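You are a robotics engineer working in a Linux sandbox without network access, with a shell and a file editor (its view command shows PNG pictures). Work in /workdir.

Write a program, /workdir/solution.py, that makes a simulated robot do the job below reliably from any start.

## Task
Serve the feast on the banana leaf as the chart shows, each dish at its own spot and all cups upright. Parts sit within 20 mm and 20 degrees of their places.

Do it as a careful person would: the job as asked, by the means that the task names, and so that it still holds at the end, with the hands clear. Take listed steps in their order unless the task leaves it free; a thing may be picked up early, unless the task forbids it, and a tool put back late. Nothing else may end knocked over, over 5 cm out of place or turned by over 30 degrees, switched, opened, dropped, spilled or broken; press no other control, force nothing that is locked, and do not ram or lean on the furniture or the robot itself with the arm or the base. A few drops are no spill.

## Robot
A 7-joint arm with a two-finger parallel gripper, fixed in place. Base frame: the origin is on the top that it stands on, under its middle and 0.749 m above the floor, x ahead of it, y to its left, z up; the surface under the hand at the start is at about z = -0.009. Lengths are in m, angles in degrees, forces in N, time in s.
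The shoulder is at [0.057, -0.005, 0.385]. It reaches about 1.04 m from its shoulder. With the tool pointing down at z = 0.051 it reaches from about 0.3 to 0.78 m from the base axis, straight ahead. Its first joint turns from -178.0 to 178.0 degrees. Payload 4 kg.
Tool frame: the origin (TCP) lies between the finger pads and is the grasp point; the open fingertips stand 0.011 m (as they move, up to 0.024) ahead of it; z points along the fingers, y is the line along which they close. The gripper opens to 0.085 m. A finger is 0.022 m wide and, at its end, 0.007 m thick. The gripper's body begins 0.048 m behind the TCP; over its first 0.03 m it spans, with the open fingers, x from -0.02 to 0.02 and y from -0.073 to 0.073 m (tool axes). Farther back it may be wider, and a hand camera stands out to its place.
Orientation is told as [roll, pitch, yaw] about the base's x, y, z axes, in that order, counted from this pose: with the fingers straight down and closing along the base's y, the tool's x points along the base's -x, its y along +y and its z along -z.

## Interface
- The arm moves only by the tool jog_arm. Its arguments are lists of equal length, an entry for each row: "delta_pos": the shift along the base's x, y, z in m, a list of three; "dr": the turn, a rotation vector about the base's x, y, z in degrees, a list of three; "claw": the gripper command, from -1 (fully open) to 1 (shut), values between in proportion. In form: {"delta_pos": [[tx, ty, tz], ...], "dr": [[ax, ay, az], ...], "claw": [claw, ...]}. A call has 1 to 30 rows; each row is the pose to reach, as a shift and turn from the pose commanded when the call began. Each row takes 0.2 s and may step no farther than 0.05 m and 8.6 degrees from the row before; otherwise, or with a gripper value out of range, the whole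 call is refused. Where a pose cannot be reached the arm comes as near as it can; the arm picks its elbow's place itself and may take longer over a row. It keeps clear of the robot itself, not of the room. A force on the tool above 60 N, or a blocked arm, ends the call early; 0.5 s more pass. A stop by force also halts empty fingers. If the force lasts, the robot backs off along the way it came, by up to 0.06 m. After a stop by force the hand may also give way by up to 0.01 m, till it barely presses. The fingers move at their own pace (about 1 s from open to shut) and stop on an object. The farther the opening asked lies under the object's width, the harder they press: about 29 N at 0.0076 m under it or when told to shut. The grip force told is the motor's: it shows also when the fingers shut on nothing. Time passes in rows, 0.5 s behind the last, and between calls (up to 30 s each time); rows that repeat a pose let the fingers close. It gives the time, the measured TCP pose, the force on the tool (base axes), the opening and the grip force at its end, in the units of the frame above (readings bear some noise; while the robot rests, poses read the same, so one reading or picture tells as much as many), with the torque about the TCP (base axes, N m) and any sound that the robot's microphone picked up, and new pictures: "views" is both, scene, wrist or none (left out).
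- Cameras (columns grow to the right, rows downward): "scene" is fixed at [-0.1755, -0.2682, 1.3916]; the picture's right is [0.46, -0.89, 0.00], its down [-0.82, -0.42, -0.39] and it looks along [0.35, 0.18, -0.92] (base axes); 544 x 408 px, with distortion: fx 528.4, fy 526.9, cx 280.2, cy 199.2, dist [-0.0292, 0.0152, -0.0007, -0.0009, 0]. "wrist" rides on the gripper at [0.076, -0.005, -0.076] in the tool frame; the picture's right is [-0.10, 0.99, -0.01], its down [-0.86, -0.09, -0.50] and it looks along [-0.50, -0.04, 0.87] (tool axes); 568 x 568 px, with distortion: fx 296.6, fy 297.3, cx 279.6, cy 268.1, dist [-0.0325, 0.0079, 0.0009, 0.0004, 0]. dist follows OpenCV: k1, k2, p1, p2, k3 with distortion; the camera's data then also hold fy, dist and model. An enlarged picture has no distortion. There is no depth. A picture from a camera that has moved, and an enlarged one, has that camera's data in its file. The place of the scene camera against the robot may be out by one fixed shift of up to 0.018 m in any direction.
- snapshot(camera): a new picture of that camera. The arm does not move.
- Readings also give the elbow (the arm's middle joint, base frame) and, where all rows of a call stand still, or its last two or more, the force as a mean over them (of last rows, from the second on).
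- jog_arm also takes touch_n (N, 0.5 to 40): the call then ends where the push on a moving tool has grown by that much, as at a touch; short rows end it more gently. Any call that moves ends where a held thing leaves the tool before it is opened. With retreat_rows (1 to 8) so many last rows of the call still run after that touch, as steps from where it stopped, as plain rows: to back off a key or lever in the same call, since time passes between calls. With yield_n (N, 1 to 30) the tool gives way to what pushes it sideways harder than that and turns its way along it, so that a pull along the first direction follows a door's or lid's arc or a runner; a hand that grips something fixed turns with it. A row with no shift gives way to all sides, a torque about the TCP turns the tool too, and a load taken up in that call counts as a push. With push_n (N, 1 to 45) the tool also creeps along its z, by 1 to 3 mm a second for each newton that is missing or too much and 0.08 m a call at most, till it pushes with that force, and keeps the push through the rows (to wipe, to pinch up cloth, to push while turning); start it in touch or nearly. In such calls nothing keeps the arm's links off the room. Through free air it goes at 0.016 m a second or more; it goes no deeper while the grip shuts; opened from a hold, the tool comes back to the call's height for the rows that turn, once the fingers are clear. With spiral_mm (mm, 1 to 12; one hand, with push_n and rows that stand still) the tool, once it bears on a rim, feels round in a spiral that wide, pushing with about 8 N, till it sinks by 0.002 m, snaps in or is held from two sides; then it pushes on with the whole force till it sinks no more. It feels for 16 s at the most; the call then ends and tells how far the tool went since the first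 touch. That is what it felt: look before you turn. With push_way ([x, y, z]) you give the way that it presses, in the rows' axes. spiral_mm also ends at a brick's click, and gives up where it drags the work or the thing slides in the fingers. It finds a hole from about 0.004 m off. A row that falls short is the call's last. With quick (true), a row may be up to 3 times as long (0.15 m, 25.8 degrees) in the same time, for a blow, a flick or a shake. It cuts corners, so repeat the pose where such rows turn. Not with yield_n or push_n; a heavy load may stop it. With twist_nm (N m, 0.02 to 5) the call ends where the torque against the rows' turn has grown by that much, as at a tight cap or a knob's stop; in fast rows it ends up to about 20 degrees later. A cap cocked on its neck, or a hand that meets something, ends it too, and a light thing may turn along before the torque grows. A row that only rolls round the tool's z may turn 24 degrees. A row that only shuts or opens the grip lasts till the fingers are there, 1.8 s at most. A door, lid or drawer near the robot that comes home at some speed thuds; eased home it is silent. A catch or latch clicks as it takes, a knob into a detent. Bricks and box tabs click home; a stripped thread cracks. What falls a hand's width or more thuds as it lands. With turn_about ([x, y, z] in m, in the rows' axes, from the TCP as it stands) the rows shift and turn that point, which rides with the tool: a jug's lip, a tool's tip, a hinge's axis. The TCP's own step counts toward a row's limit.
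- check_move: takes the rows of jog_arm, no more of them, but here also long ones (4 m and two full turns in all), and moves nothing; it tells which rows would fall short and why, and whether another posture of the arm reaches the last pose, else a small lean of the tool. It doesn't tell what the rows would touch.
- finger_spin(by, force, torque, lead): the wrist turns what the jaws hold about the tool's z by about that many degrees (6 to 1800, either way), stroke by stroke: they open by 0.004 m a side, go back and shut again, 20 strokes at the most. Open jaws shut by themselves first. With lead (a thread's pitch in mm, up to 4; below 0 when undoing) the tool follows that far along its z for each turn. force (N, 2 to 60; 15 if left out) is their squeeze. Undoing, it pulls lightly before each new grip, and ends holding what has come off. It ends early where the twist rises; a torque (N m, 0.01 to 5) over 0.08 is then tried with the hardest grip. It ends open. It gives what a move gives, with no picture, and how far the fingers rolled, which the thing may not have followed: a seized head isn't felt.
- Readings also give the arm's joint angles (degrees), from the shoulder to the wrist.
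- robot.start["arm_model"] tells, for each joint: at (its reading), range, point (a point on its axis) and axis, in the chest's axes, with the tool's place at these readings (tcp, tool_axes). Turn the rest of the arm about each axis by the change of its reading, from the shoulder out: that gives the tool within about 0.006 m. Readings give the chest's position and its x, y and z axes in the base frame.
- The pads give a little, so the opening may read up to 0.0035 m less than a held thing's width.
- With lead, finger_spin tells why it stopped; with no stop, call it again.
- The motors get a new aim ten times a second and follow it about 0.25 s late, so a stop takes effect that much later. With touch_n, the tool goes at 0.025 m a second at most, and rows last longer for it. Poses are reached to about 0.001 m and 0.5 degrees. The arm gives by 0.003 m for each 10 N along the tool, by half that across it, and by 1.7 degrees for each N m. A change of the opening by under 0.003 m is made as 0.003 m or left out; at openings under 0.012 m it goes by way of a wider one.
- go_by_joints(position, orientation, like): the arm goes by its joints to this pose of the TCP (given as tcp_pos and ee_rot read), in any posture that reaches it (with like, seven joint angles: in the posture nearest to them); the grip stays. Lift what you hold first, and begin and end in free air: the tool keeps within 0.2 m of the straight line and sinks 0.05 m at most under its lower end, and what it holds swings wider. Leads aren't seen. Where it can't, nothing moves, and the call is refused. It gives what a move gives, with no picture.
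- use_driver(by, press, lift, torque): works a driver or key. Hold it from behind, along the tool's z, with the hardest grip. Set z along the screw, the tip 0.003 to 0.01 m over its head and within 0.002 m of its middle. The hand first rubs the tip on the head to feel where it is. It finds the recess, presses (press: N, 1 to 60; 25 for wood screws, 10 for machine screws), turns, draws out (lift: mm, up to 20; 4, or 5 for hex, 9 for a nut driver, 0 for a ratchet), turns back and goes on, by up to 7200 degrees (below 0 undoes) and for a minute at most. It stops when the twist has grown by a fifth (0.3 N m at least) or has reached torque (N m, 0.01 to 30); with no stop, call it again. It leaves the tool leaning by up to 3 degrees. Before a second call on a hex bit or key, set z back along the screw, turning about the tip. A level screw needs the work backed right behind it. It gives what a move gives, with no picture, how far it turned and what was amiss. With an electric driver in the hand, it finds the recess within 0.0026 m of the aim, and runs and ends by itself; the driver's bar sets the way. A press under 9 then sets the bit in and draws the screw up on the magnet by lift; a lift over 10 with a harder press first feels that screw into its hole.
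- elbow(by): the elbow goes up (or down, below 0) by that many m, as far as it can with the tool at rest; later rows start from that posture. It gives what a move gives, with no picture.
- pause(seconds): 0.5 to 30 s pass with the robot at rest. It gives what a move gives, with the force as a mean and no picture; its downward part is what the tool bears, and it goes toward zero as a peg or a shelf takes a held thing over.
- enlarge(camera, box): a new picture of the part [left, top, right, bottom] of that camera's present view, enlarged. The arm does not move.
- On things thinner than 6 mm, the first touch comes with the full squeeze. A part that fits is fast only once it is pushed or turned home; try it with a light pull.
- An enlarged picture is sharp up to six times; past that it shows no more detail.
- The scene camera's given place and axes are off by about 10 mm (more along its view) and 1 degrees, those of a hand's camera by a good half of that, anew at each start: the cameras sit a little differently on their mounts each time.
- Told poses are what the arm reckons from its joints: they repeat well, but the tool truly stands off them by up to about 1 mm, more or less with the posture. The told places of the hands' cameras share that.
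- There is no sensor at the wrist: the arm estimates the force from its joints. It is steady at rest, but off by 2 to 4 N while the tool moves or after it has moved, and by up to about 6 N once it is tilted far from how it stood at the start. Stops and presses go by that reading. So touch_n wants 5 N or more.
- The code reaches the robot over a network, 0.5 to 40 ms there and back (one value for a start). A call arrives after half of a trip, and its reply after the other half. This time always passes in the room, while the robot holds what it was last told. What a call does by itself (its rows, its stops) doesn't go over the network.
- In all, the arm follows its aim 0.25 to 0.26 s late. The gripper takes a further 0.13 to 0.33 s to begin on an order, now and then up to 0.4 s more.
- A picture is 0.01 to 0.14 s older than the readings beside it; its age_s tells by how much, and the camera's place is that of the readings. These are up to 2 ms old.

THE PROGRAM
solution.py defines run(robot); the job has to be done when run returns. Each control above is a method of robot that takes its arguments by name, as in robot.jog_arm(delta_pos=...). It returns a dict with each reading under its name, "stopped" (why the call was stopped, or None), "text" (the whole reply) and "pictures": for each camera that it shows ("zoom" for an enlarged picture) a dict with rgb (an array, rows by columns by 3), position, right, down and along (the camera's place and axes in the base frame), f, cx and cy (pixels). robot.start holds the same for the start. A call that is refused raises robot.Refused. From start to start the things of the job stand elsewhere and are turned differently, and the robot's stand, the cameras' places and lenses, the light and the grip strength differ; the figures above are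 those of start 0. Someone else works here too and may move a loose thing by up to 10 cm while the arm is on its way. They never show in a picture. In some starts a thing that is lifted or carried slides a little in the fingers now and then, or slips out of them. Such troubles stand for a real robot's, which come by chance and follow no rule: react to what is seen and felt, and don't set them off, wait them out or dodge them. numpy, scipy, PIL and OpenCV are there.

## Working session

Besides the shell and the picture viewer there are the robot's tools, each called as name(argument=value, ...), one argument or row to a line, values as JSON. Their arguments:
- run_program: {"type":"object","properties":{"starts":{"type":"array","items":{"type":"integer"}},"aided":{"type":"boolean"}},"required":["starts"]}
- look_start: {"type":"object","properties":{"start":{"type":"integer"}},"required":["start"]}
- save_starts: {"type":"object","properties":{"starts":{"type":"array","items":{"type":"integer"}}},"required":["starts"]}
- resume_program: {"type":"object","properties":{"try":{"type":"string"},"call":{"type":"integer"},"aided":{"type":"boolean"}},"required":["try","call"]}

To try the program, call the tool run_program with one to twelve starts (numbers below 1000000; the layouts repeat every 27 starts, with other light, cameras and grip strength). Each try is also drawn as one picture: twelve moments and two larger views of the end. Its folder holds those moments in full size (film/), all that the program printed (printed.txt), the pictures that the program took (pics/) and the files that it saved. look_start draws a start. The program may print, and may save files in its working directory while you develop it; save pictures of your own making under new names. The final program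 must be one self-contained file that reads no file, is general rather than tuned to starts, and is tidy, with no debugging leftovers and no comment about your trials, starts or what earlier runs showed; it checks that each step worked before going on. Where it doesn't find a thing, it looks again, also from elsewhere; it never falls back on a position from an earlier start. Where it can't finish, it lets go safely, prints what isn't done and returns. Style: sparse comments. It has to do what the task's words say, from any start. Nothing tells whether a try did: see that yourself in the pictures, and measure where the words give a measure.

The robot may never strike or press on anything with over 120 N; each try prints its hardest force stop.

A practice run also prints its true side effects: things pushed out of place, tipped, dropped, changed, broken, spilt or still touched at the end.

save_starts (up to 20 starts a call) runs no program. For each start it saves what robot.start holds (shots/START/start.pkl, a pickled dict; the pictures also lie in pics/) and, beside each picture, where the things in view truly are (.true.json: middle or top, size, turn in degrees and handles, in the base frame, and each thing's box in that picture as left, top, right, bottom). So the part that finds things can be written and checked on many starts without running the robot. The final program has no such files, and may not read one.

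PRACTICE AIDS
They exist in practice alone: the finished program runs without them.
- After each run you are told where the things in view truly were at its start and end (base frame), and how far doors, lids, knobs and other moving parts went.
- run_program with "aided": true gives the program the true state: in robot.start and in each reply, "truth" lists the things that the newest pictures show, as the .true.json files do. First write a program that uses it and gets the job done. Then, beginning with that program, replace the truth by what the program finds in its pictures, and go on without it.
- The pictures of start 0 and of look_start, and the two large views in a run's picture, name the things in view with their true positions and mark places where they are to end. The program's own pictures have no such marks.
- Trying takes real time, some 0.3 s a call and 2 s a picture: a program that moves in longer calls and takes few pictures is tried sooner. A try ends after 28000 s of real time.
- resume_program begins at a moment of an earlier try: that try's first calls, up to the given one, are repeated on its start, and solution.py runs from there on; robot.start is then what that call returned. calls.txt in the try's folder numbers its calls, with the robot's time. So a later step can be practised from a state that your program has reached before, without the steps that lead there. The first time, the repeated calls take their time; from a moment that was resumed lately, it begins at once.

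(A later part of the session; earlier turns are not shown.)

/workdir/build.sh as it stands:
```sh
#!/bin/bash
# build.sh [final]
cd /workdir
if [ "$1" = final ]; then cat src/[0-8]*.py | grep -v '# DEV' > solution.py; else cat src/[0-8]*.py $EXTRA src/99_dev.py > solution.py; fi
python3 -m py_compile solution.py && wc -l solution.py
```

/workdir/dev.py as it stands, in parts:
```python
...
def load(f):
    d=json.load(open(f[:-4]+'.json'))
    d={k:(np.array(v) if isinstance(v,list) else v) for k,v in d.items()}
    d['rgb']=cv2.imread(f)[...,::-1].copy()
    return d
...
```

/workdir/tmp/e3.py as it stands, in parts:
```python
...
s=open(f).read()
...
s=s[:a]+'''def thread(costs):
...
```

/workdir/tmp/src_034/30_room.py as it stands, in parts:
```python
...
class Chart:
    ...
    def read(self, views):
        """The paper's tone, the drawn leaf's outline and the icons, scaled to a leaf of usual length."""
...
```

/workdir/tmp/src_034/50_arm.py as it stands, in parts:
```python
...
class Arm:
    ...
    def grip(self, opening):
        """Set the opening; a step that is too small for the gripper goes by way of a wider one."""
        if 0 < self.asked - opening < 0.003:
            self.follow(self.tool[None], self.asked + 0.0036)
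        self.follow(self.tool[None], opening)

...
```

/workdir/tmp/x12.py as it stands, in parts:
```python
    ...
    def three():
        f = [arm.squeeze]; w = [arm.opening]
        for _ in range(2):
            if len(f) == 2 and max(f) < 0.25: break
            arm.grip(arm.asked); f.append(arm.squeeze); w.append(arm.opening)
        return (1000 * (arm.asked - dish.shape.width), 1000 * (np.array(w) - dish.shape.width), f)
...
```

```bash
cd /workdir && cat src/00_head.py src/50_arm.py; cat tmp/x12.py; cat tmp/a36.py
```

```text
"""Serve the banana leaf feast as its chart shows."""
from dataclasses import dataclass, field, replace
from functools import cached_property, reduce
from itertools import combinations, product

import cv2
import numpy as np
from scipy.optimize import least_squares, linear_sum_assignment
from scipy.spatial.transform import Rotation

X, Y, Z = np.eye(3)
PIVOT = np.array([0.06, 0.0, 0.0])  # foot of the arm's first axis
DOWN = np.diag([1.0, -1.0, -1.0])  # fingers down, camera toward +x
TOLD_ZERO = np.diag([-1.0, 1.0, -1.0])
FULL_OPEN = 0.085
HIGH = 0.38
TALLEST = 0.06  # no dish stands higher over the leaf
LEAF_LENGTH, LEAF_THICK, BOARD_THICK = 0.43, 0.002, 0.012


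class Trouble(Exception):
    """A step did not work."""


# ---------------------------------------------------------------- the arm

class Kinematics:
    """Foretells, for many poses or ways at once, the postures that the arm will take."""

    def __init__(self, start):
        model = start['arm_model']
        chest = pose(start['chest position'], np.array(start['chest axes']).T)
        self.points = apply(chest, np.array(model['point']))
        self.axes = unit(np.array(model['axis']) @ rot(chest).T)
        self.tool = chest @ pose(model['tcp'], turn(turn_vector(np.array(model['tool_axes']).T)))
        self.zero = np.radians(model['at'])
        self.low, self.high = np.radians(model['range']).T
        self.twists = np.zeros((7, 4, 4))
        self.twists[:, :3, :3] = np.cross(np.eye(3), self.axes[:, None])
        self.twists[:, :3, 3] = np.cross(self.points, self.axes)

    def forward(self, angles):
        by = (angles - self.zero)[..., None, None]
        links = np.eye(4) + np.sin(by) * self.twists + (1 - np.cos(by)) * (self.twists @ self.twists)
        for k in range(1, 7):
            links[:, k] = links[:, k - 1] @ links[:, k]
        joints = dot(rot(links), self.points[:, None]) + pos(links)
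        return links[:, 6] @ self.tool, joints, dot(rot(links), self.axes[:, None])

    def solve(self, angles, goals, rounds):
        """The nearest postures that reach the goals, their joints' places, and which of them do."""
        for left in range(rounds, -1, -1):
            tool, joints, axes = self.forward(angles)
            spin = 0.5 * np.cross(rot(tool), rot(goals), axisa=-2, axisb=-2).sum(-2)
            error = np.concatenate([pos(goals) - pos(tool), 0.3 * spin], -1)
            if not left or norm(error).max() < 5e-4:
                return angles, joints, norm(error) < 1.5e-3
            slope = np.concatenate([np.cross(axes, pos(tool)[:, None] - joints), 0.3 * axes], -1)
            for _ in range(2):
                square = slope.swapaxes(1, 2) @ slope + 1e-4 * np.eye(6)
                step = (slope @ np.linalg.solve(square, error[..., None]))[..., 0]
                slope[np.where(step > 0, angles >= self.high, angles <= self.low)] = 0
            step /= np.maximum(1, abs(step).max(-1, keepdims=True) / 0.4)
            angles = np.clip(angles + step, self.low, self.high)

    def postures(self, goals):
        """For each goal, postures with the elbow up and to either side, and which are real."""
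        polar = to_polar(goals)
        seeds = np.array([[[angle + side, 0.5, 1.5 * side, 1.6, -side, 1.0, np.clip(roll, -2.6, 2.6)]
                           for side in (0, -0.35, 0.35, -0.8, 0.8)]
                          for angle, roll in polar[:, [0, 5]]])
        angles, _, found = self.solve(seeds.reshape(-1, 7), np.repeat(goals, seeds.shape[1], 0), 20)
        return angles.reshape(seeds.shape), found.reshape(seeds.shape[:2])

    def strain(self, angles):
        room = np.minimum(angles - self.low, self.high - angles)
        return np.sum(np.maximum(0, 1 - room / 0.2) ** 2, -1)

    def rehearse(self, angles, ways, room):
        """The cost of each way (infinite where it can't be gone) and the posture at its end."""
        worst = np.zeros(len(ways))
        angles = np.array(np.broadcast_to(angles, (len(ways), 7)))
        for goals in ways.swapaxes(0, 1):
            live = np.flatnonzero(np.isfinite(worst))
            if not len(live):
                break
            after, joints, found = self.solve(angles[live], goals[live], 4)
            shoulder, elbow, wrist, flange = joints[:, [1, 3, 5, 6]].swapaxes(0, 1)
            upper = np.linspace(shoulder, elbow, 9)[3:]
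            lower = np.concatenate([np.linspace(elbow, wrist, 7), np.linspace(wrist, flange, 4)[1:]])
            gap = np.minimum(post_clearance(upper).min(0) - 0.01,
                             np.minimum(body_clearance(lower), room.clearance(lower)).min(0)) - 0.048
            jump = abs(after - angles[live]).max(-1)
            swivel = abs(unit(np.cross(elbow - shoulder, wrist - elbow))[:, 2])
            cost = (self.strain(after) + 3 * np.maximum(0, 1 - gap / 0.03) + 3 * np.maximum(0, jump - 0.35)
                    + 3 * np.maximum(0, swivel - 0.35) + 20 * room.stray(lower).max(0))
            worst[live] = np.where(found & (gap > 0), np.maximum(worst[live], cost), np.inf)
            angles[live] = after
        return worst, angles


class Arm:
    """Sends the moves and keeps the latest readings."""

    def __init__(self, robot):
        self.robot = robot
        self.kinematics = Kinematics(robot.start)
        self.calibration = Calibration(self.kinematics)
        self.reading = robot.start
        self.asked = FULL_OPEN

    @property
    def tool(self):
        return told_tool(self.reading)

    @property
    def angles(self):
        return np.radians(self.reading['joint angles'])

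    @property
    def opening(self):
        return self.reading['gripper_width']

    @property
    def squeeze(self):
        return self.reading['gripper_force']

    def rows(self, way):
        return dict(delta_pos=(pos(way) - pos(self.tool)).tolist(),
                    dr=np.degrees(turn_vector(rot(way) @ rot(self.tool).T)).tolist(),
                    claw=[float(1 - 2 * self.asked / FULL_OPEN)] * len(way))

    def arrived(self, goal):
        distance, angle = gap_between(self.tool, goal)
        return not self.reading['stopped'] and distance < 0.004 and angle < 0.03

    def follow(self, way, opening=None, **options):
        """Go along the poses; tell whether the last one was reached."""
        if opening is not None:
            self.asked = np.clip(opening, 0, FULL_OPEN)
        way = joined(*(line(a, b, 0.048) for a, b in zip([self.tool, *way], way)))
        for part in np.array_split(way, -(-len(way) // 30)):
            self.reading = self.robot.jog_arm(**self.rows(part), **options)
            if not self.arrived(part[-1]):
                return False
        return True

    def move(self, goal, step=0.04, **options):
        return self.follow(line(self.tool, goal, step), **options)

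    def grip(self, opening):
        """Set the opening; a step that is too small for the gripper goes by way of a wider one."""
        if 0 < self.asked - opening < 0.003:
            self.follow(self.tool[None], self.asked + 0.0036)
        self.follow(self.tool[None], opening)

    def take_posture(self, goal, angles):
        told = Rotation.from_matrix(rot(goal) @ TOLD_ZERO).as_euler('xyz', degrees=True)
        try:
            self.reading = self.robot.go_by_joints(position=pos(goal).tolist(), orientation=told.tolist(),
                                                   like=np.degrees(angles).tolist())
        except self.robot.Refused:
            return False
        return self.arrived(goal)

    def look(self):
        self.reading = self.robot.jog_arm(**self.rows(self.tool[None]), views='wrist')
        return View(self.reading, self.calibration)




def run(robot):
    import pickle
    global LIMIT; LIMIT = 10 ** 5
    scout = Scout(Pilot(Arm(robot), Room())); arm, pilot = scout.arm, scout.pilot; waiter = Waiter(scout)
    scout.explore()
    rng = np.random.default_rng(int(robot.start['pictures']['wrist']['f'] * 1000)); out = []
    def three():
        f = [arm.squeeze]; w = [arm.opening]
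        for _ in range(2):
            if len(f) == 2 and max(f) < 0.25: break
            arm.grip(arm.asked); f.append(arm.squeeze); w.append(arm.opening)
        return (1000 * (arm.asked - dish.shape.width), 1000 * (np.array(w) - dish.shape.width), f)
    def height():
        arm.reading = robot.pause(seconds=0.5)
        t = min(arm.reading['truth'], key=lambda t: norm(np.array(t['centre']) - pos(dish.frame)))
        return 1000 * (np.array(t['centre']) - pos(dish.frame)), t['tilt']
    for n, dish in enumerate(scout.dishes):
        if dish.lost or dish.name not in ('rice', 'pappadam', 'banana', 'fritter'): continue
        st = Station(pilot, dish.shape, dish.frame, PICK_PLAY)
        route = set_out(pilot, st, st, waiter.bodies(dish))
        if route is None: continue
        scout.glance(dish)
        if dish.lost: continue
        mend = dish.frame @ np.linalg.inv(st.frame)
        start, hover = mend @ st.tool[route.take], mend @ st.hover(route.take)
        if arm.move(hover) and waiter.feel_to(start, 0.003):
            for k in range(12):
                arm.grip(dish.shape.width + rng.uniform(0.004, 0.005)); S = []
                for _ in range(8):
                    w0 = 1000 * (arm.opening - dish.shape.width)
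                    arm.follow(arm.tool[None], arm.opening - 0.0038); S.append(three() + (w0,))
                    if np.mean(S[-1][2]) > 0.45: break
                    arm.follow(arm.tool[None], arm.opening + 0.0033)
                top = shifted(start, 0.04 * st.up[route.take])
                arm.move(top, 0.012); stop1 = arm.reading['stopped']; A = three()
                side = heading(np.array(rng.uniform(0, 6.3)))
                arm.follow(np.array([shifted(top, 0.008 * s * side + h * Z) for s, h in ((1, 0), (-1, 0.005), (1, 0.02), (-1, 0.02), (1, 0), (-1, 0), (1, 0), (-1, 0), (0, 0))])); stop2 = arm.reading['stopped']
                B = three()
                out.append((n, S, A, B, height(), stop1, stop2))
                arm.move(shifted(start, 0.004 * Z), 0.012); arm.move(start, 0.002, touch_n=7); arm.grip(st.opening)
                arm.move(shifted(start, 0.001 * rng.uniform(-1, 1) * start[:3, 1]))
        pickle.dump(out, open('x.pkl', 'wb'))
        arm.grip(st.opening); arm.move(hover)
    pilot.rise()
import pickle,glob,numpy as np
from collections import defaultdict
N={11:'rice',12:'rice',13:'papp',14:'frit',17:'bana'};A_=defaultdict(list);E=[]
for d in sorted(glob.glob('/workdir/runs/036_*')):
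    for n,S,A,B,(h,tilt),s1,s2 in pickle.load(open(d+'/x.pkl','rb')):
        A_[N[n]].append((d[-3:],len(S),S[-1][1][-1],np.mean(S[-1][2]),np.mean(A[2]),np.mean(B[2]),h[2],tilt,bool(s1),bool(s2),max(max(s[2]) for s in S)))
        E+=[(N[n],s[1][-1]-s[0],s[3]-s[1][-1]) for s in S[:-1]]
for k,R in A_.items():
    M=np.array([r[1:] for r in R],float);pc=lambda x:np.percentile(x,[0,10,50,90,100]).round(1)
    print(k,len(R),'steps',pc(M[:,0]),'width',pc(M[:,1]),'F',pc(M[:,2]),'Fmax',np.sort(M[:,9])[-4:],'e0',pc([e[1] for e in E if e[0]==k]))
    print('   not lifted:',' | '.join('%s %.1f %.1f %.1f h%.0f %d%d'%(r[0],*r[3:7],r[8],r[9]) for r in R if r[6]<36))
    print('   faint but held:',' | '.join('%s %.1f %.1f %.1f'%(r[0],*r[3:6]) for r in R if r[6]>=36 and min(r[4:6])<0.35))
    print('   tilt',pc(M[M[:,5]>=36,6]),'h',pc(M[M[:,5]>=36,5]))
```

```bash
cd /workdir && cat src/40_dishes.py | sed -n 1,175p; cat src/99_dev.py
```

```text
# ---------------------------------------------------------------- the dishes

# Form; how far the fingers close under its width; its size for a leaf of usual length (all in mm).
SHAPES = {'cup': ('cup', 5, 50.4, 50.4, 29.8), 'small cup': ('cup', 5, 36.6, 36.6, 23.9),
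          'tumbler': ('cup', 5, 46.6, 46.6, 55.8), 'mound': ('dome', 6.5, 55.8, 55.8, 36.7),
          'pappadam': ('ball', 7, 57.7, 57.7, 19.0), 'fritter': ('ball', 1.9, 39.7, 39.7, 27.9),
          'chunk': ('cube', 4, 19.8, 19.8, 17.9), 'banana': ('spindle', 5.3, 79.2, 26.8, 26.6)}

# Name, shape, and the tones of the icon and of the food, against white paper.
MENU = [('thoran', 'cup', (0.03, 0.02, -0.1), (-0.06, -0.07, -0.17)),
        ('curd', 'cup', (0.1, 0.1, 0.11), (0.05, 0.06, 0.06)),
        ('beet', 'cup', (-0.06, -0.96, -0.44), (-0.05, -0.86, -0.34)),
        ('avial', 'cup', (0.0, -0.1, -0.99), (-0.14, -0.22, -0.86)),
        ('beans', 'cup', (-1.12, -0.79, -1.11), (-1.07, -0.73, -1.14)),
        ('pumpkin', 'cup', (-0.07, -0.59, -1.23), (-0.18, -0.71, -1.15)),
        ('ginger', 'small cup', (-0.93, -1.1, -1.09), (-0.81, -1.01, -1.04)),
        ('mango', 'small cup', (-0.15, -1.03, -1.06), (-0.25, -1.1, -1.19)),
        ('lime', 'small cup', (-0.08, -0.21, -1.18), (-0.13, -0.31, -1.11)),
        ('jaggery payasam', 'tumbler', (-0.65, -0.99, -1.19), (-0.49, -0.83, -1.08)),
        ('milk payasam', 'tumbler', (0.0, -0.03, -0.06), (-0.07, -0.15, -0.18)),
        ('rice', 'mound', (-0.05, -0.11, -0.16), (-0.02, -0.11, -0.14)),
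        ('rice', 'mound', (-0.05, -0.11, -0.16), (-0.02, -0.11, -0.14)),
        ('pappadam', 'pappadam', (-0.02, -0.15, -0.63), (-0.05, -0.19, -0.61)),
        ('fritter', 'fritter', (-0.79, -1.09, -1.21), (-0.7, -1.04, -1.19)),
        ('chunk', 'chunk', (-0.1, -0.34, -0.78), (-0.08, -0.28, -0.65)),
        ('chunk', 'chunk', (-0.1, -0.34, -0.78), (-0.08, -0.28, -0.65)),
        ('banana', 'banana', (0.02, -0.08, -1.07), (-0.12, -0.23, -1.02))]

UPRIGHT, LYING, ASKEW = (0,), (90,), (0, 20, 38, 54, 68, 88, 105, 130, 155, 180)


class Shape:
    """A convex body round its middle, as points on its surface."""

    def __init__(self, form, pinch, size):
        self.form, self.pinch, self.half = form, pinch, np.array(size) / 2
        self.radius, self.width = self.half[0], 2 * self.half[1]
        self.is_cup = form == 'cup'
        self.flattest = 0.9 if form == 'cube' else 1.15  # how far from plumb the fingers may come to it
        self.period = {'cube': np.pi / 2, 'spindle': 2 * np.pi}.get(form, 0)
        ring = heading(np.arange(36) * np.pi / 18)
        sphere = np.vstack([np.cos(a) * ring + np.sin(a) * Z for a in np.linspace(-1.5, 1.5, 15)])
        self.rim = None
        if form == 'cup':
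            points = np.vstack([ring + Z, 0.96 * ring - 0.67 * Z, 0.81 * ring - Z])
            self.rim = ring * (self.radius - 0.0011) + self.half * Z
            self.foot = points[-len(ring):] * self.half
        elif form == 'dome':
            points = np.maximum(sphere * (1, 1, 1.35) - 0.35 * Z, -1)
        elif form == 'cube':
            points = np.sign(sphere.round(6)) * 0.75 + 0.25 * sphere
            self.rim = (points * (0.96, 0.96, 0) + 0.92 * Z) * self.half
        elif form == 'spindle':
            x = sphere[:, 2:]
            points = sphere[:, ::-1] * (1 - 0.12 * x * (Y + Z)) + (0.6 * x ** 2 - 0.2) * Y
        else:
            points = sphere
        self.points = points * self.half
        self.footprint = np.sqrt(cv2.contourArea(cv2.convexHull(self.points[:, :2].astype(np.float32))) / np.pi)

    def distance(self, frame, points):
        x, y, z = np.moveaxis(abs((points - pos(frame)) @ rot(frame)), -1, 0)
        length, width, height = self.half
        if self.form == 'cube':
            return outside(x - length, y - width, z - height)
        return outside(np.hypot(np.maximum(x - length + width, 0), y) - width, z - height)

    def under(self, axes):
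        """How far the body reaches down from its middle."""
        return -(axes[..., 2, :] @ self.points.T).min(-1)

    def postures(self, tilts):
        """The ways in which the body may stand at these tilts that look different."""
        most = {'cube': 20, 'spindle': 20, 'ball': 90}.get(self.form, 180)
        level = np.arange(0, np.clip(self.period, 0.1, np.pi) - 0.01, np.pi / 8)
        return np.array([about(Z, way) @ about(Y, np.radians(tilt)) for tilt in np.unique(np.minimum(tilts, most))
                         for way in (np.arange(24) * np.pi / 12 if tilt % 180 else level)])

    def plain(self, axes):
        """The points that give the plainest edge: steel walls mirror what they stand on."""
        if self.rim is None or -0.93 < axes[2, 2] < 0.6:
            return self.points
        return self.rim if axes[2, 2] > 0 else self.foot

    def outline(self, frame, view, count=36):
        """Points of the body along its plain edge in the view, with their normals in the picture."""
        bodies = [self.plain(frame)]
        if self.is_cup and bodies[0] is self.points and abs(facing(frame, view)) > 0.25:
            bodies.append(self.rim if facing(frame, view) > 0 else self.foot)
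        return [np.vstack(part) for part in zip(*(round_hull(view.project(apply(frame, body)), count, body)
                                                  for body in bodies))]


def is_lying(frame):
    return frame[2, 2] < 0.6


def facing(frame, view):
    return unit(view.eye - pos(frame)) @ frame[:3, 2]


def spin_spread(shape, frame):
    return 0.5 if shape.period or is_lying(frame) else 1e-6


def doubled(normals):
    x, y = normals.T
    return np.c_[x * x - y * y, 2 * x * y]


def tone_gap(a, b):
    """Difference in colour, with little weight on brightness."""
    gap = np.subtract(a, b)
    return norm(gap - 0.8 * gap.mean(-1, keepdims=True))


def edge_profiles(shape, frame, views, offsets, bands=(0,)):
    """Edge strength across the outline, and how the outline moves as the body shifts and turns."""
    strengths, slopes = [], []
    for view in views:
        body, normals = shape.outline(frame, view)
        points = apply(frame, body)
        pixels = view.project(points)
        slope = np.stack([dot(view.project(points + 1e-4 * axis) - pixels, normals) for axis in np.eye(3)], -1)
        across = normals * norm(slope)[:, None] / 1e-4
        edges = np.mean([lookup(view.edges, pixels[:, None] + across[:, None] * (offsets + band)[:, None])
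                         for band in bands], 0)
        seen = view.sees(points)
        strengths.append(dot(edges, doubled(normals)[:, None])[seen] * len(bands) ** 0.6)
        slopes.append(np.c_[unit(slope), np.cross(points - pos(frame), unit(slope))][seen])
    return np.vstack(strengths), np.vstack(slopes)


def fit_body(shape, guess, views, spread, axes=np.eye(3)):
    """The pose whose outline lies on edges in the views, and how well it does.

    The spread says how far the guess may be out: shifts along the axes, then turns about them.
    """
    def frame_at(x):
        change = basis @ x
        return pose(pos(guess) + change[:3], turn(change[3:]) @ rot(guess))

    basis = np.kron(np.eye(2), axes) * spread
    bands = (-0.0011, 0.0011) if shape.is_cup and not is_lying(guess) else (0,)
    offsets = np.linspace(-0.012, 0.012, 61)
    strength, slope = edge_profiles(shape, guess, views, offsets, bands)
    if len(slope) < 10:
        return guess, 0.0
    grid = np.array(list(product(*(np.linspace(-1, 1, 9) * min(2, 0.008 / s) for s in spread[:3]))))
    cells = np.clip(np.searchsorted(offsets, slope @ basis[:, :3] @ grid.T), 0, len(offsets) - 1)
    merit = np.take_along_axis(cv2.blur(strength, (5, 1)), cells, 1).mean(0)
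    if merit.max() < 0.1:
        return guess, 0.0
    x = np.r_[grid[np.argmax(merit - 0.005 * dot(grid, grid))], 0, 0, 0]
    for reach in (0.005, 0.004, 0.003, 0.002, 0.0015, 0.0015):
        offsets = np.linspace(-1.5, 1.5, 31) * reach
        strength, slope = edge_profiles(shape, frame_at(x), views, offsets, bands)
        if len(slope) < 10:
            return guess, 0.0
        strength = strength * np.exp(-0.5 * (offsets / reach) ** 2)
        found, slope, step = offsets[strength.argmax(1)], slope @ basis, np.zeros(6)
        for _ in range(3):
            weight = 30 / len(slope) * np.clip(strength.max(1), 0, 0.7) / (0.001 ** 2 + (found - slope @ step) ** 2)
            step = np.linalg.solve(slope.T * weight @ slope + np.eye(6), slope.T @ (weight * found) - x)
        x += step
    strength, _ = edge_profiles(shape, frame_at(x), views, np.linspace(-0.0012, 0.0012, 7))
    return frame_at(x), np.minimum(strength.max(1) / 0.7, 1).sum() / max(len(strength), 18) - 0.015 * x @ x


@dataclass(eq=False)
class Sighting:
    shape: Shape
    frame: np.ndarray
    merit: float
    tone: np.ndarray


_run = run
LIMIT = 900
PEEK = False
class Enough(BaseException): pass
def run(robot):
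    import pickle, time
    log = [('start', {}, robot.start)]
    class Spy:
        start, Refused = robot.start, robot.Refused
        def __getattr__(self, name):
            def call(**kw):
                if len(log) > LIMIT: raise Enough()
                try:
                    r = getattr(robot, name)(**kw)
                except robot.Refused as e:
                    log.append((name, kw, {'refused': str(e)})); raise
                log.append((name, kw, r))
                return r
            return call
    import builtins
    out = open('dev.txt', 'w')
    t0 = time.time()
    def note(*a):
        out.write('[%d %.0fs] ' % (len(log) - 1, time.time() - t0) + ' '.join(map(str, a)) + '\n'); out.flush()
    globals()['note'] = note
    def keep(scout, name='first'):
        room = scout.room
        pickle.dump(dict(call=len(log) - 1, cal=scout.arm.calibration.values, white=scout.finder.white, chart=vars(room.chart),
                         room={k: v for k, v in vars(room).items() if k != 'chart'},
                         dishes=[(d.name, d.goal, d.frame, d.lost) for d in scout.dishes]), open(name + '.pkl', 'wb'))
    globals()['keep'] = keep
    np.set_printoptions(precision=4, suppress=True, linewidth=200)
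    try:
        _run(Spy())
    except Enough:
        print('DEV call limit')
    finally:
        note('end cpu', time.process_time())
        for _, _, r in log:
            for p in r.get('pictures', {}).values():
                p.pop('rgb', None)
        pickle.dump(log, open('log.pkl', 'wb'))
```

```bash
cd /workdir && cat src/60_travel.py src/65_plan.py
```

```text
# ---------------------------------------------------------------- getting about

class Pilot:
    """Takes the empty hand from place to place, clear of the room and of the robot itself."""

    def __init__(self, arm, room):
        self.arm, self.room = arm, room
        self.hull = hand_points(FULL_OPEN, 0.015)
        first = View(arm.reading, arm.calibration)
        camera = np.linalg.inv(arm.tool) @ first.frame
        self.eye = pos(camera)
        self.gaze = rot(camera) @ first.local_rays(first.middle * (1, 0.67))[0]
        self.focal = first.focal[0]

    def fixed_gap(self, points):
        return np.minimum(self.room.clearance(points), body_clearance(points))

    def hand_gap(self, ways):
        points = apply(ways, self.hull)
        return np.minimum(self.fixed_gap(points), points[..., 2] - self.room.level - TALLEST).min(-1)

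    def closeness(self, ways):
        gaps = self.hand_gap(ways)
        return crowding(gaps.min(-1), gaps, 0.04)

    @staticmethod
    def perch(frames):
        """Poses high over the given ones, where the arm is free to change its posture."""
        polar = to_polar(frames)
        polar[..., :3] = np.clip(polar[..., :3], (-1.6, 0.38, HIGH), (1.5, 0.45, 0.46))
        polar[..., 3:5] *= 0.5
        return from_polar(polar)

    def plan(self, goals, costs, tails, direct):
        """The cheapest way to a goal and on along its tail: cost, goal's index, way, posture to take first."""
        arm, kinematics = self.arm, self.arm.kinematics
        costs = costs + 0.1 * abs(to_polar(goals)[:, 5] - to_polar(arm.tool)[5])
        options = [(np.inf, None, None, None)]
        for lowest, tuck in ((0.0, 0.0), (0.15, 0.8), (HIGH, 0.5)) if direct else ():
            level = np.maximum(lowest, np.minimum(pos(goals)[:, 2], 0.2))
            first = at_height(arm.tool, np.maximum(level, pos(arm.tool)[2]))
            last = at_height(goals, np.maximum(level, pos(goals)[:, 2]))
            ways = joined(line(arm.tool, first), arc(first, last, tuck=tuck), line(last, goals))
            effort = self.closeness(ways) + lowest + kinematics.rehearse(arm.angles, joined(ways, tails), self.room)[0]
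            best = np.argmin(costs + effort)
            options.append((costs[best] + effort[best], best, ways[best], None))
            if options[-1][0] < costs.min() + 0.5:
                break
        else:
            perches = self.perch(goals)
            ways = arc(perches, goals)
            postures, real = kinematics.postures(perches)
            which = np.nonzero(real)[0]
            if len(which):
                effort = kinematics.rehearse(postures[real], joined(ways, tails)[which], self.room)[0]
                total = effort + 0.6 + (costs + self.closeness(ways))[which]
                best = np.argmin(total)
                options.append((total[best], which[best], ways[which[best]], postures[real][best]))
        return min(options, key=lambda option: option[0])

    def travel(self, goals, costs=0.0, tails=None, opening=None):
        """Go to the best goal from which its tail can be gone on; give its index, or None."""
        arm = self.arm
        for attempt in range(3):
            cost, index, way, posture = self.plan(goals, costs, goals[:, None] if tails is None else tails, not attempt)
            if not np.isfinite(cost):
                break
            note('travel', round(cost, 2), posture is not None, to_polar(goals[index]).round(2))  # DEV
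            if posture is not None:
                self.rise()
            if (posture is None or arm.take_posture(self.perch(goals[index]), posture)) and arm.follow(way, opening):
                return index
            note('TRAVEL STOPPED', arm.reading['stopped'])  # DEV
            costs = costs + 2 * (np.arange(len(goals)) == index)
        return None

    def rise(self):
        arm = self.arm
        lifted = at_height(arm.tool, max(pos(arm.tool)[2], 0.15))
        arm.follow(joined(line(arm.tool, lifted), arc(lifted, self.perch(lifted))))

    def look_at(self, target, distance, way=-Z, roll=0.0):
        """A picture of the target, taken as nearly along the given way as the arm allows."""
        outward = bearing(target - PIVOT)
        leans = np.array(list(product((0, -0.3, 0.3), (0, -0.3, 0.3, -0.6, 0.6), (0,))))
        rolls = np.radians((0, -50, 50, -100, 100, -150, 150))
        level = about(Z, outward + rolls) @ DOWN
        level = turn(-lean_to(level @ self.gaze)) @ level
        axes = (turn(lean_to(way) + leans @ about(Z, outward).T)[:, None] @ level).reshape(-1, 3, 3)
        goals = pose(target - axes @ (self.eye + distance * self.gaze), axes)
        costs = (3 * norm(leans)[:, None] + 0.4 * abs(rolls - roll)).ravel()
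        fit = (self.hand_gap(goals) > 0.02) & within_reach(goals) & (apply(goals, self.hull)[..., 2].min(1) > 0.09)
        keep = np.flatnonzero(fit)[np.argsort(costs[fit])[:24]]
        if not len(keep) or self.travel(goals[keep], costs[keep], opening=FULL_OPEN) is None:
            return None
        return self.arm.look()


def tightness(gap, wanted, least):
    return np.where(gap > least, 3 * np.maximum(0, 1 - gap / wanted), np.inf)


def crowding(gaps, along, ample):
    """A cost for gaps that are narrower than those at the two ends of a way must be."""
    wanted = np.clip(along[..., [0, -1]].min(-1), 0.004, ample)
    return tightness(gaps, wanted, 0.4 * wanted)


def within_reach(frames):
    span = norm(pos(backed(frames, 0.31)) - PIVOT - 0.385 * Z)
    return (span > 0.252) & (span < 0.728)


# ---------------------------------------------------------------- planning a dish's way

TILTS = np.radians((0, 15, -15, 30, -30, 45, -45, -55, -65, 70, 90, -90, 110, -110, 125, -125, 140, -140))
PICK_PLAY, PLACE_PLAY, TIGHT_PLAY = 0.012, 0.007, 0.005
STRIDE, LANES = 0.018, 0.012 * np.arange(-11, 12)


def hold_on(shape, tilts):
    """The tool's poses against a carrier: a frame that looks down through the middle of the dish."""
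    waist = shape.half[2] * (0.65 if shape.form == 'dome' else 1)
    slope = np.clip(abs(tilts), 1e-6, 1)
    depth = waist - 0.0035
    inset = np.clip((depth - 0.005 * np.cos(slope)) / np.sin(slope), 0.004, 0.011)
    bite = np.minimum((depth - inset * np.sin(slope)) / np.cos(slope), 0.01)
    contact = np.c_[np.sign(tilts) * (0.011 - inset), 0 * bite, tip_ahead(shape.width) - bite]
    return pose((shape.half[2] - waist) * Z, about(Y, -tilts)) @ pose(-contact)


def dish_gap(frames, points, bodies):
    """How near the points that ride with each frame come to the bodies."""
    placed = apply(frames.astype(np.float32), points.astype(np.float32))
    gaps = np.ones(placed.shape[:-1], np.float32)
    low = placed[..., 2] < max((pos(frame)[2] + shape.half[2] for shape, frame in bodies), default=0) + 0.02
    near = placed[low]
    for shape, frame in bodies if len(near) else ():
        if norm(pos(frame) - np.clip(pos(frame), near.min(0), near.max(0))) < shape.radius + 0.03:
            gaps[low] = np.minimum(gaps[low], shape.distance(frame.astype(np.float32), near))
    return gaps.min(-1)


class Station:
    """The grips by which the hand can come to a dish in a given pose, and leave with it."""

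    def __init__(self, pilot, shape, frame, play):
        self.shape, self.frame = shape, frame
        self.opening = min(shape.width + play * (1 + shape.is_cup * is_lying(frame)), FULL_OPEN)
        self.hand = hand_points(self.opening, 0.005)
        self.hull = hand_points(self.opening, 0.012)
        self.load = shape.points[::1 if shape.is_cup else 5] @ DOWN
        step = min(shape.period, np.pi) or np.pi / 12
        self.spin, self.tilt = np.array(list(product(np.arange(0, 6.28, step), TILTS))).T
        self.carrier = frame @ pose(0 * Z, about(Z, self.spin) @ DOWN)
        self.tool = self.carrier @ hold_on(shape, self.tilt)
        slope = np.arccos(np.clip(-self.tool[:, 2, 2], -1, 1))
        self.cost = np.where(slope < shape.flattest, 0.5 * slope + 1.2 * slope ** 2, np.inf)
        self.cost += 4 * is_lying(frame) * abs(self.tool[:, 2, 1])
        self.mind_ground(pilot.room)
        self.up = np.tile(Z, (len(slope), 1))
        self.rise = pilot.room.level + TALLEST + 0.02 - apply(self.tool, self.hull)[..., 2].min(1)
        self.mind_room(pilot)
        self.mind_arm(pilot)

    @property
    def usable(self):
        return np.flatnonzero(np.isfinite(self.cost))

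    def hover(self, k):
        return shifted(self.tool[k], self.up[k] * self.rise[k, None])

    def lane(self, k):
        """Poses of the tool and of the carrier on the way up."""
        lift = np.array([0, 0.12, 0.28, 0.5, 0.75, 1])[:, None] * (self.up[k] * self.rise[k, None])[:, None]
        return shifted(self.tool[k, None], lift), shifted(self.carrier[k, None], lift)

    def mind_ground(self, room):
        """Take the dish higher up where the board is in the fingers' way."""
        k = self.usable
        lifts = np.arange(0, min(self.shape.half[2] + (-0.002 if self.shape.rim is None else 0.003), 0.011), 0.0015)
        points, slack = apply(self.tool[k], self.hand), 0.05 * np.minimum(self.hand[:, 2], 0)
        low = (points[..., 2] < room.level + 0.02).any(0) | (slack == 0)
        costs = np.array([tightness((room.ground_clearance(points[:, low] + lift * Z) + slack[low]).min(1), 0.0025, 0.001)
                          + 150 * lift for lift in lifts])
        if self.frame[2, 2] > (0.6 if self.shape.form == 'cube' else -0.9):
            costs[1:, self.tilt[k] != 0] = np.inf
        self.cost[k] += costs.min(0)
        self.tool[k] = shifted(self.tool[k], lifts[costs.argmin(0), None] * Z)
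        self.hold = np.linalg.inv(self.carrier) @ self.tool

    def mind_room(self, pilot):
        """Choose how steeply each grip leaves: from under the robot's plate it has to back out."""
        k = self.usable
        lean = self.tool[k, :3, 2] / self.tool[k, 2:3, 2] - Z
        slants, costs = np.array([0, 1, 2]), []
        for slant in slants:
            self.up[k] = Z + slant * lean
            tools, carriers = self.lane(k)
            gap = np.minimum(pilot.fixed_gap(apply(tools, self.hull)).min((1, 2)),
                             body_clearance(apply(carriers[:, 1:], self.load)).min((1, 2)))
            costs.append(tightness(gap, 0.016, 0.003) + 0.2 * slant)
        self.up[k] = Z + slants[np.argmin(costs, 0), None] * lean
        self.cost[k] += np.min(costs, 0)

    def mind_arm(self, pilot):
        self.cost[~within_reach(self.tool)] = np.inf
        k = self.usable
        if len(k):
            postures, real = pilot.arm.kinematics.postures(self.hover(k))
            effort = np.full(real.shape, np.inf)
            ways = self.lane(k)[0][np.nonzero(real)[0]][:, [5, 3, 0]]
            effort[real] = pilot.arm.kinematics.rehearse(postures[real], ways, pilot.room)[0]
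            self.cost[k] += effort.min(1)

    def gaps(self, bodies, k):
        """How near the hand comes to the bodies with these grips, or the dish on a slanting way."""
        gaps = dish_gap(self.tool[k], self.hand, bodies)
        slanting = norm(self.up[k, :2]) > 0.01
        if slanting.any():
            tools, carriers = self.lane(k[slanting])
            load = dish_gap(carriers, self.load, bodies)
            gaps[slanting] = np.minimum(dish_gap(tools, self.hand, bodies),
                                        load + np.maximum(0, 0.006 - load[:, :1])).min(1)
        return gaps

    def costs(self, bodies):
        costs, k = self.cost.copy(), self.usable
        costs[k] += narrowness(self.gaps(bodies, k))
        return costs


def narrowness(gaps):
    return tightness(gaps, 0.006, 0.001) + 0.1 * tightness(gaps, 0.02, 0)


class Spots:
    """The stations at the dishes' places on the leaf, and how served dishes hinder them."""

    def __init__(self, pilot, dishes):
        self.dishes = dishes
        self.stations = {dish: Station(pilot, dish.shape, dish.goal, PLACE_PLAY) for dish in dishes}
        self.costs = [np.array([station.costs([(other.shape, other.goal)] * (other is not dish)) for other in dishes])
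                      for dish, station in self.stations.items()]

    def hardship(self, served):
        """The cost of the hardest spot, if the dishes other than these follow in the best order."""
        present = np.ones(len(self.dishes), bool)
        left = {k for k, dish in enumerate(self.dishes) if dish not in served}
        worst = 0.0
        while left:
            cost, last = min((self.costs[k][present].max(0).min(), k) for k in left)
            worst = max(worst, cost)
            left.remove(last)
            present[last] = False
        return worst


@dataclass
class Route:
    """One way to take a dish from one station to another: a grip at each, and the way between."""
    source: Station
    take: int
    target: Station
    give: int
    way: np.ndarray

    @property
    def end(self):
        return self.target.carrier[self.give] @ self.source.hold[self.take]


def pairings(source, target, bodies):
    """Pairs of grips that hold the dish alike, with their costs: good ones first, but varied."""
    costs = source.costs(bodies)[:, None] + target.costs(bodies)
    costs += 0.08 * abs(to_polar(source.carrier)[:, 5:] - to_polar(target.carrier)[:, 5])
    costs[source.tilt[:, None] != target.tilt] = np.inf
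    if source.shape.form == 'spindle':
        costs[source.spin[:, None] != target.spin] = np.inf
    rank, pairs = costs.copy(), []
    while len(pairs) < 60 and np.isfinite(rank).any():
        i, j = np.unravel_index(rank.argmin(), rank.shape)
        pairs.append((i, j, costs[i, j]))
        rank[i] += 0.15
        rank[:, j] += 0.15
        rank[i, j] = np.inf
    return pairs


def thread(costs):
    """The cheapest lane for each row of a table of costs, starting and ending in the middle one."""
    swerve = abs(LANES[:, None] - LANES)
    length = np.where(swerve < 1.5 * STRIDE, STRIDE + 0.4 * swerve ** 2 / STRIDE, np.inf)
    track, choices = [len(LANES) // 2], []
    total = np.where(LANES == 0, 0, np.inf)
    for row in costs[:0:-1]:
        options = total + length * row
        total = options.min(1)
        choices.append(options.argmin(1))
    for choice in choices[::-1]:
        track.append(choice[track[-1]])
    return np.arange(len(track)), track


def carry(pilot, source, i, target, j, bodies, caution):
    """The cost and the way from over one station to over the other: low, and round the dishes rather than over."""
    room, best = pilot.room, (np.inf, None)
    lead = pose(0 * Z, rot(source.hold[i])) if is_lying(source.frame) else np.eye(4)
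    for height in (0.02, 0.05, 0.075, 0.13):
        if best[0] < 10 * height:
            break
        first, last = (shifted(end.carrier[k], end.up[k] * (room.level + height - pos(end.frame)[2]
                                                            + end.shape.under(rot(end.frame))))
                       for end, k in ((source, i), (target, j)))
        direct = joined(first[None], arc(first @ lead, last @ lead, STRIDE) @ lead.T)
        carriers = shifted(direct[:, None], np.outer(LANES, unit(np.cross(Z, pos(last) - pos(first)))))
        tools = carriers @ source.hold[i]
        points = np.concatenate([apply(tools, source.hull), apply(carriers, source.load)], -2, dtype=np.float32)
        fixed = pilot.fixed_gap(points).min(-1)
        loose = np.min([dish_gap(tools, source.hull, bodies), dish_gap(carriers, source.load, bodies),
                        points[..., 2].min(-1) - room.level], 0)
        costs = (crowding(fixed, fixed[:, len(LANES) // 2], 0.025) + tightness(loose, 0.016, 0.008)
                 + np.where(within_reach(tools), 0, np.inf))
        beside = np.min([shape.distance(frame, pos(at_height(carriers, pos(frame)[2]))) for shape, frame in bodies], 0)
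        risk = (np.clip(0.5 + (source.shape.radius - beside) / 0.02, 0, 1)
                + np.clip(room.off_board(pos(carriers)) / 0.06 + 0.3, 0, 1))
        track = thread(1 + 10 * np.minimum(costs, 1000) + caution * risk)
        cost = 10 * height + costs[track].max() + 0.005 * caution * risk[track].sum()
        best = min(best, (cost, tools[track]), key=lambda option: option[0])
    return best


def set_out(pilot, source, target, bodies):
    """Plan the whole way of a dish and bring the hand over it; give the route, or None."""
    pairs = pairings(source, target, bodies)
    for batch, caution in ((pairs[:6], 8), (pairs[:24], 0), (pairs[24:], 0)):
        routes, costs, tails = [], [], []
        for i, j, cost in batch:
            effort, way = carry(pilot, source, i, target, j, bodies, caution)
            route = Route(source, i, target, j, way)
            if np.isfinite(effort) and dish_gap(route.end, target.hand, bodies) > 0.001:
                routes.append(route)
                costs.append(cost + effort)
                tails.append(joined(line(source.hover(i), source.tool[i]), line(source.tool[i], way[0]), way,
                                    line(way[-1], target.tool[j]), line(target.tool[j], target.hover(j))))
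        if routes:
            steps = np.arange(max(map(len, tails)))
            chosen = pilot.travel(source.hover([route.take for route in routes]), np.array(costs),
                                  np.array([tail.take(steps, 0, mode='clip') for tail in tails]), source.opening)
            if chosen is not None:
                note('route', round(costs[chosen], 2), 'best', round(pairs[0][2], 2), 'tilt', round(np.degrees(source.tilt[routes[chosen].take])), 'z', pos(routes[chosen].way)[:, 2].max().round(3), 'gaps', source.gaps(bodies, np.array([routes[chosen].take])), target.gaps(bodies, np.array([routes[chosen].give])))  # DEV
                return routes[chosen]
    return None
```

```bash
cd /workdir/tmp && cat > a36b.py <<'E'
import pickle,glob,numpy as np
N={11:'rice',12:'rice',13:'papp',14:'frit',17:'bana'}
for d in sorted(glob.glob('/workdir/runs/036_*'))[:6]:
    R=pickle.load(open(d+'/x.pkl','rb'))
    for n,S,A,B,(h,tilt),s1,s2 in [R[0],R[13],R[25],R[50]]:
        print(d[-3:],N[n],' | '.join('%.1f>%.1f:%.1f f%.1f'%(s[3],s[0],s[1][-1],np.mean(s[2])) for s in S))
E
python3 a36b.py
```

```text
218 rice 3.9>0.1:0.0 f0.1 | 3.2>-0.6:0.0 f0.1 | 3.2>-0.6:0.0 f0.1 | 3.2>-0.6:0.0 f0.1 | 3.2>-0.6:0.0 f0.1 | 3.2>-0.6:0.0 f0.1 | 3.2>-0.6:0.0 f0.1 | 3.2>-0.6:0.0 f0.1
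218 rice 3.9>0.1:0.0 f0.2 | 3.9>0.1:0.0 f0.1 | 3.9>0.1:0.0 f0.1 | 3.9>0.1:0.0 f0.0 | 3.9>0.1:0.0 f0.1 | 3.9>0.1:0.0 f0.2 | 3.9>0.1:0.0 f0.0 | 3.9>0.1:0.0 f0.1
218 papp 5.0>1.2:0.9 f0.1 | 4.2>0.4:0.2 f0.1 | 4.2>0.4:0.2 f0.0 | 4.2>0.4:0.2 f0.1 | 4.2>0.4:0.2 f0.1 | 4.2>0.4:0.2 f0.1 | 4.2>0.4:0.2 f0.1 | 4.2>0.4:0.2 f0.1
218 bana 4.0>0.2:0.1 f0.1 | 3.3>-0.5:-0.7 f0.3 | 2.6>-1.2:-1.1 f1.4
229 rice 4.7>0.9:0.7 f0.1 | 4.0>0.2:0.7 f0.1 | 4.0>0.2:0.7 f0.1 | 4.0>0.2:0.7 f0.1 | 4.0>0.2:0.7 f0.1 | 4.0>0.2:0.7 f0.0 | 4.0>0.2:0.7 f0.1 | 4.0>0.2:0.7 f0.0
229 rice 4.2>0.4:0.3 f0.0 | 3.6>-0.2:-0.4 f0.1 | 3.6>-0.2:-0.4 f0.4 | 2.7>-1.1:-0.8 f1.0
229 papp 5.2>1.4:1.2 f0.1 | 5.2>1.4:1.2 f0.1 | 5.2>1.4:1.2 f0.1 | 5.2>1.4:1.2 f0.1 | 5.2>1.4:1.2 f0.1 | 5.2>1.4:1.2 f0.1 | 5.2>1.4:1.2 f0.0 | 5.2>1.4:1.2 f0.1
229 bana 4.6>0.8:0.4 f0.1 | 3.3>-0.5:-0.3 f1.0
271 rice 4.3>0.5:1.1 f0.1 | 4.3>0.5:1.1 f0.0 | 4.3>0.5:1.1 f0.2 | 5.1>1.3:1.1 f0.1 | 5.1>1.3:1.9 f0.0 | 5.1>1.3:1.9 f0.1 | 5.9>2.1:1.9 f0.2 | 5.9>2.1:1.9 f0.1
271 rice 4.7>0.9:0.7 f0.1 | 4.7>0.9:0.7 f0.1 | 4.7>0.9:0.7 f0.0 | 4.7>0.9:0.7 f0.0 | 4.7>0.9:0.7 f0.0 | 4.7>0.9:0.7 f0.1 | 4.7>0.9:0.7 f0.1 | 4.7>0.9:0.7 f0.1
271 papp 4.5>0.7:0.5 f0.2 | 4.5>0.7:0.5 f0.1 | 4.5>0.7:1.3 f0.1 | 4.5>0.7:0.5 f0.1 | 4.5>0.7:1.3 f0.2 | 4.5>0.7:0.5 f0.0 | 4.5>0.7:0.5 f0.1 | 3.7>-0.1:0.5 f0.1
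271 bana 4.8>1.0:1.2 f0.1 | 5.2>1.4:0.8 f0.1 | 4.0>0.2:0.0 f0.1 | 3.2>-0.6:-0.8 f0.8
272 rice 4.5>0.7:0.5 f0.2 | 3.7>-0.1:0.5 f0.1 | 3.7>-0.1:0.5 f0.1 | 3.7>-0.1:-0.3 f0.6
272 rice 4.9>1.1:0.9 f0.1 | 4.1>0.3:0.9 f0.0 | 4.1>0.3:0.1 f0.1 | 4.1>0.3:0.9 f0.2 | 4.1>0.3:0.9 f0.0 | 3.7>-0.1:-0.3 f0.2 | 2.9>-0.9:-1.1 f0.1 | 2.9>-0.9:-1.1 f0.2
272 papp 5.1>1.3:1.1 f0.1 | 5.1>1.3:1.1 f0.1 | 4.3>0.5:1.1 f0.1 | 4.3>0.5:1.1 f0.1 | 3.9>0.1:-0.1 f0.1 | 3.1>-0.7:-0.9 f0.1 | 3.1>-0.7:-0.9 f0.0 | 3.1>-0.7:-0.9 f0.1
272 bana 5.5>1.7:1.5 f0.2 | 5.5>1.7:1.1 f0.1 | 4.3>0.5:0.3 f0.2 | 3.5>-0.3:-0.5 f0.4 | 2.7>-1.1:-0.9 f1.3
276 rice 4.1>0.3:0.1 f0.1 | 3.3>-0.5:-0.6 f0.1 | 3.3>-0.5:-0.6 f0.1 | 3.3>-0.5:-0.6 f0.0 | 3.3>-0.5:-0.6 f0.1 | 3.3>-0.5:-0.6 f0.1 | 3.3>-0.5:-0.6 f0.2 | 3.3>-0.5:-0.6 f0.1
276 rice 4.5>0.7:0.4 f0.0 | 3.7>-0.1:0.4 f0.1 | 3.7>-0.1:0.4 f0.1 | 3.7>-0.1:0.4 f0.1 | 3.7>-0.1:0.4 f0.0 | 3.7>-0.1:0.4 f0.1 | 3.7>-0.1:0.4 f0.1 | 3.7>-0.1:0.4 f0.1
276 papp 5.0>1.2:1.0 f0.1 | 5.0>1.2:1.0 f0.2 | 5.0>1.2:1.0 f0.1 | 5.0>1.2:1.0 f0.0 | 5.0>1.2:1.0 f0.1 | 5.0>1.2:1.0 f0.1 | 5.0>1.2:1.0 f0.0 | 5.0>1.2:1.0 f0.1
276 bana 5.1>1.3:1.1 f0.1 | 5.1>1.3:1.1 f0.1 | 5.1>1.3:1.1 f0.1 | 5.1>1.3:1.1 f0.0 | 5.1>1.3:1.1 f0.1 | 5.1>1.3:1.1 f0.1 | 5.1>1.3:1.1 f0.1 | 5.1>1.3:1.1 f0.1
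284 rice 4.5>0.7:1.2 f0.1 | 4.5>0.7:1.2 f0.1 | 4.5>0.7:1.2 f0.0 | 4.5>0.7:1.2 f0.1 | 4.5>0.7:1.2 f0.1 | 4.5>0.7:1.2 f0.0 | 4.5>0.7:1.2 f0.0 | 4.5>0.7:1.2 f0.1
284 rice 4.5>0.7:0.4 f0.1 | 4.5>0.7:0.4 f0.0 | 4.5>0.7:0.4 f0.1 | 4.5>0.7:0.4 f0.1 | 4.5>0.7:0.4 f0.1 | 4.5>0.7:0.4 f0.1 | 4.5>0.7:0.4 f0.1 | 4.5>0.7:0.4 f0.1
284 papp 4.6>0.8:1.4 f0.1 | 5.2>1.4:1.4 f0.0 | 5.2>1.4:1.4 f0.1 | 5.2>1.4:1.4 f0.1 | 5.2>1.4:1.4 f0.0 | 5.2>1.4:1.4 f0.0 | 5.2>1.4:1.4 f0.1 | 5.2>1.4:1.4 f0.1
284 bana 4.9>1.1:1.1 f0.1 | 4.3>0.5:0.3 f0.1 | 4.3>0.5:0.3 f0.1 | 4.3>0.5:0.3 f0.2 | 4.3>0.5:0.3 f0.1 | 4.3>0.5:0.3 f0.1 | 4.3>0.5:0.3 f0.0 | 4.3>0.5:1.1 f0.0
```

```bash
cd /workdir && python3 - <<'E'
s=open('tmp/x12.py').read()
old=s[s.index("                arm.grip(dish.shape.width + rng.uniform(0.004, 0.005))"):s.index("                top = shifted")]
new='''                S = []; T = (0.45, 0.45, 0.7, 1.0)[k * 4 // 12]
                ask = dish.shape.width + rng.uniform(0.0005, 0.0015)
                for _ in range(8):
                    arm.grip(ask); S.append(three() + (T,))
                    if np.mean(S[-1][2]) > T: break
                    ask = min(arm.opening - 0.0009, ask - 0.0004)
'''
open('tmp/x13.py','w').write(s.replace(old,new))
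E
EXTRA=tmp/x13.py ./build.sh
```

```text
2081 solution.py
```

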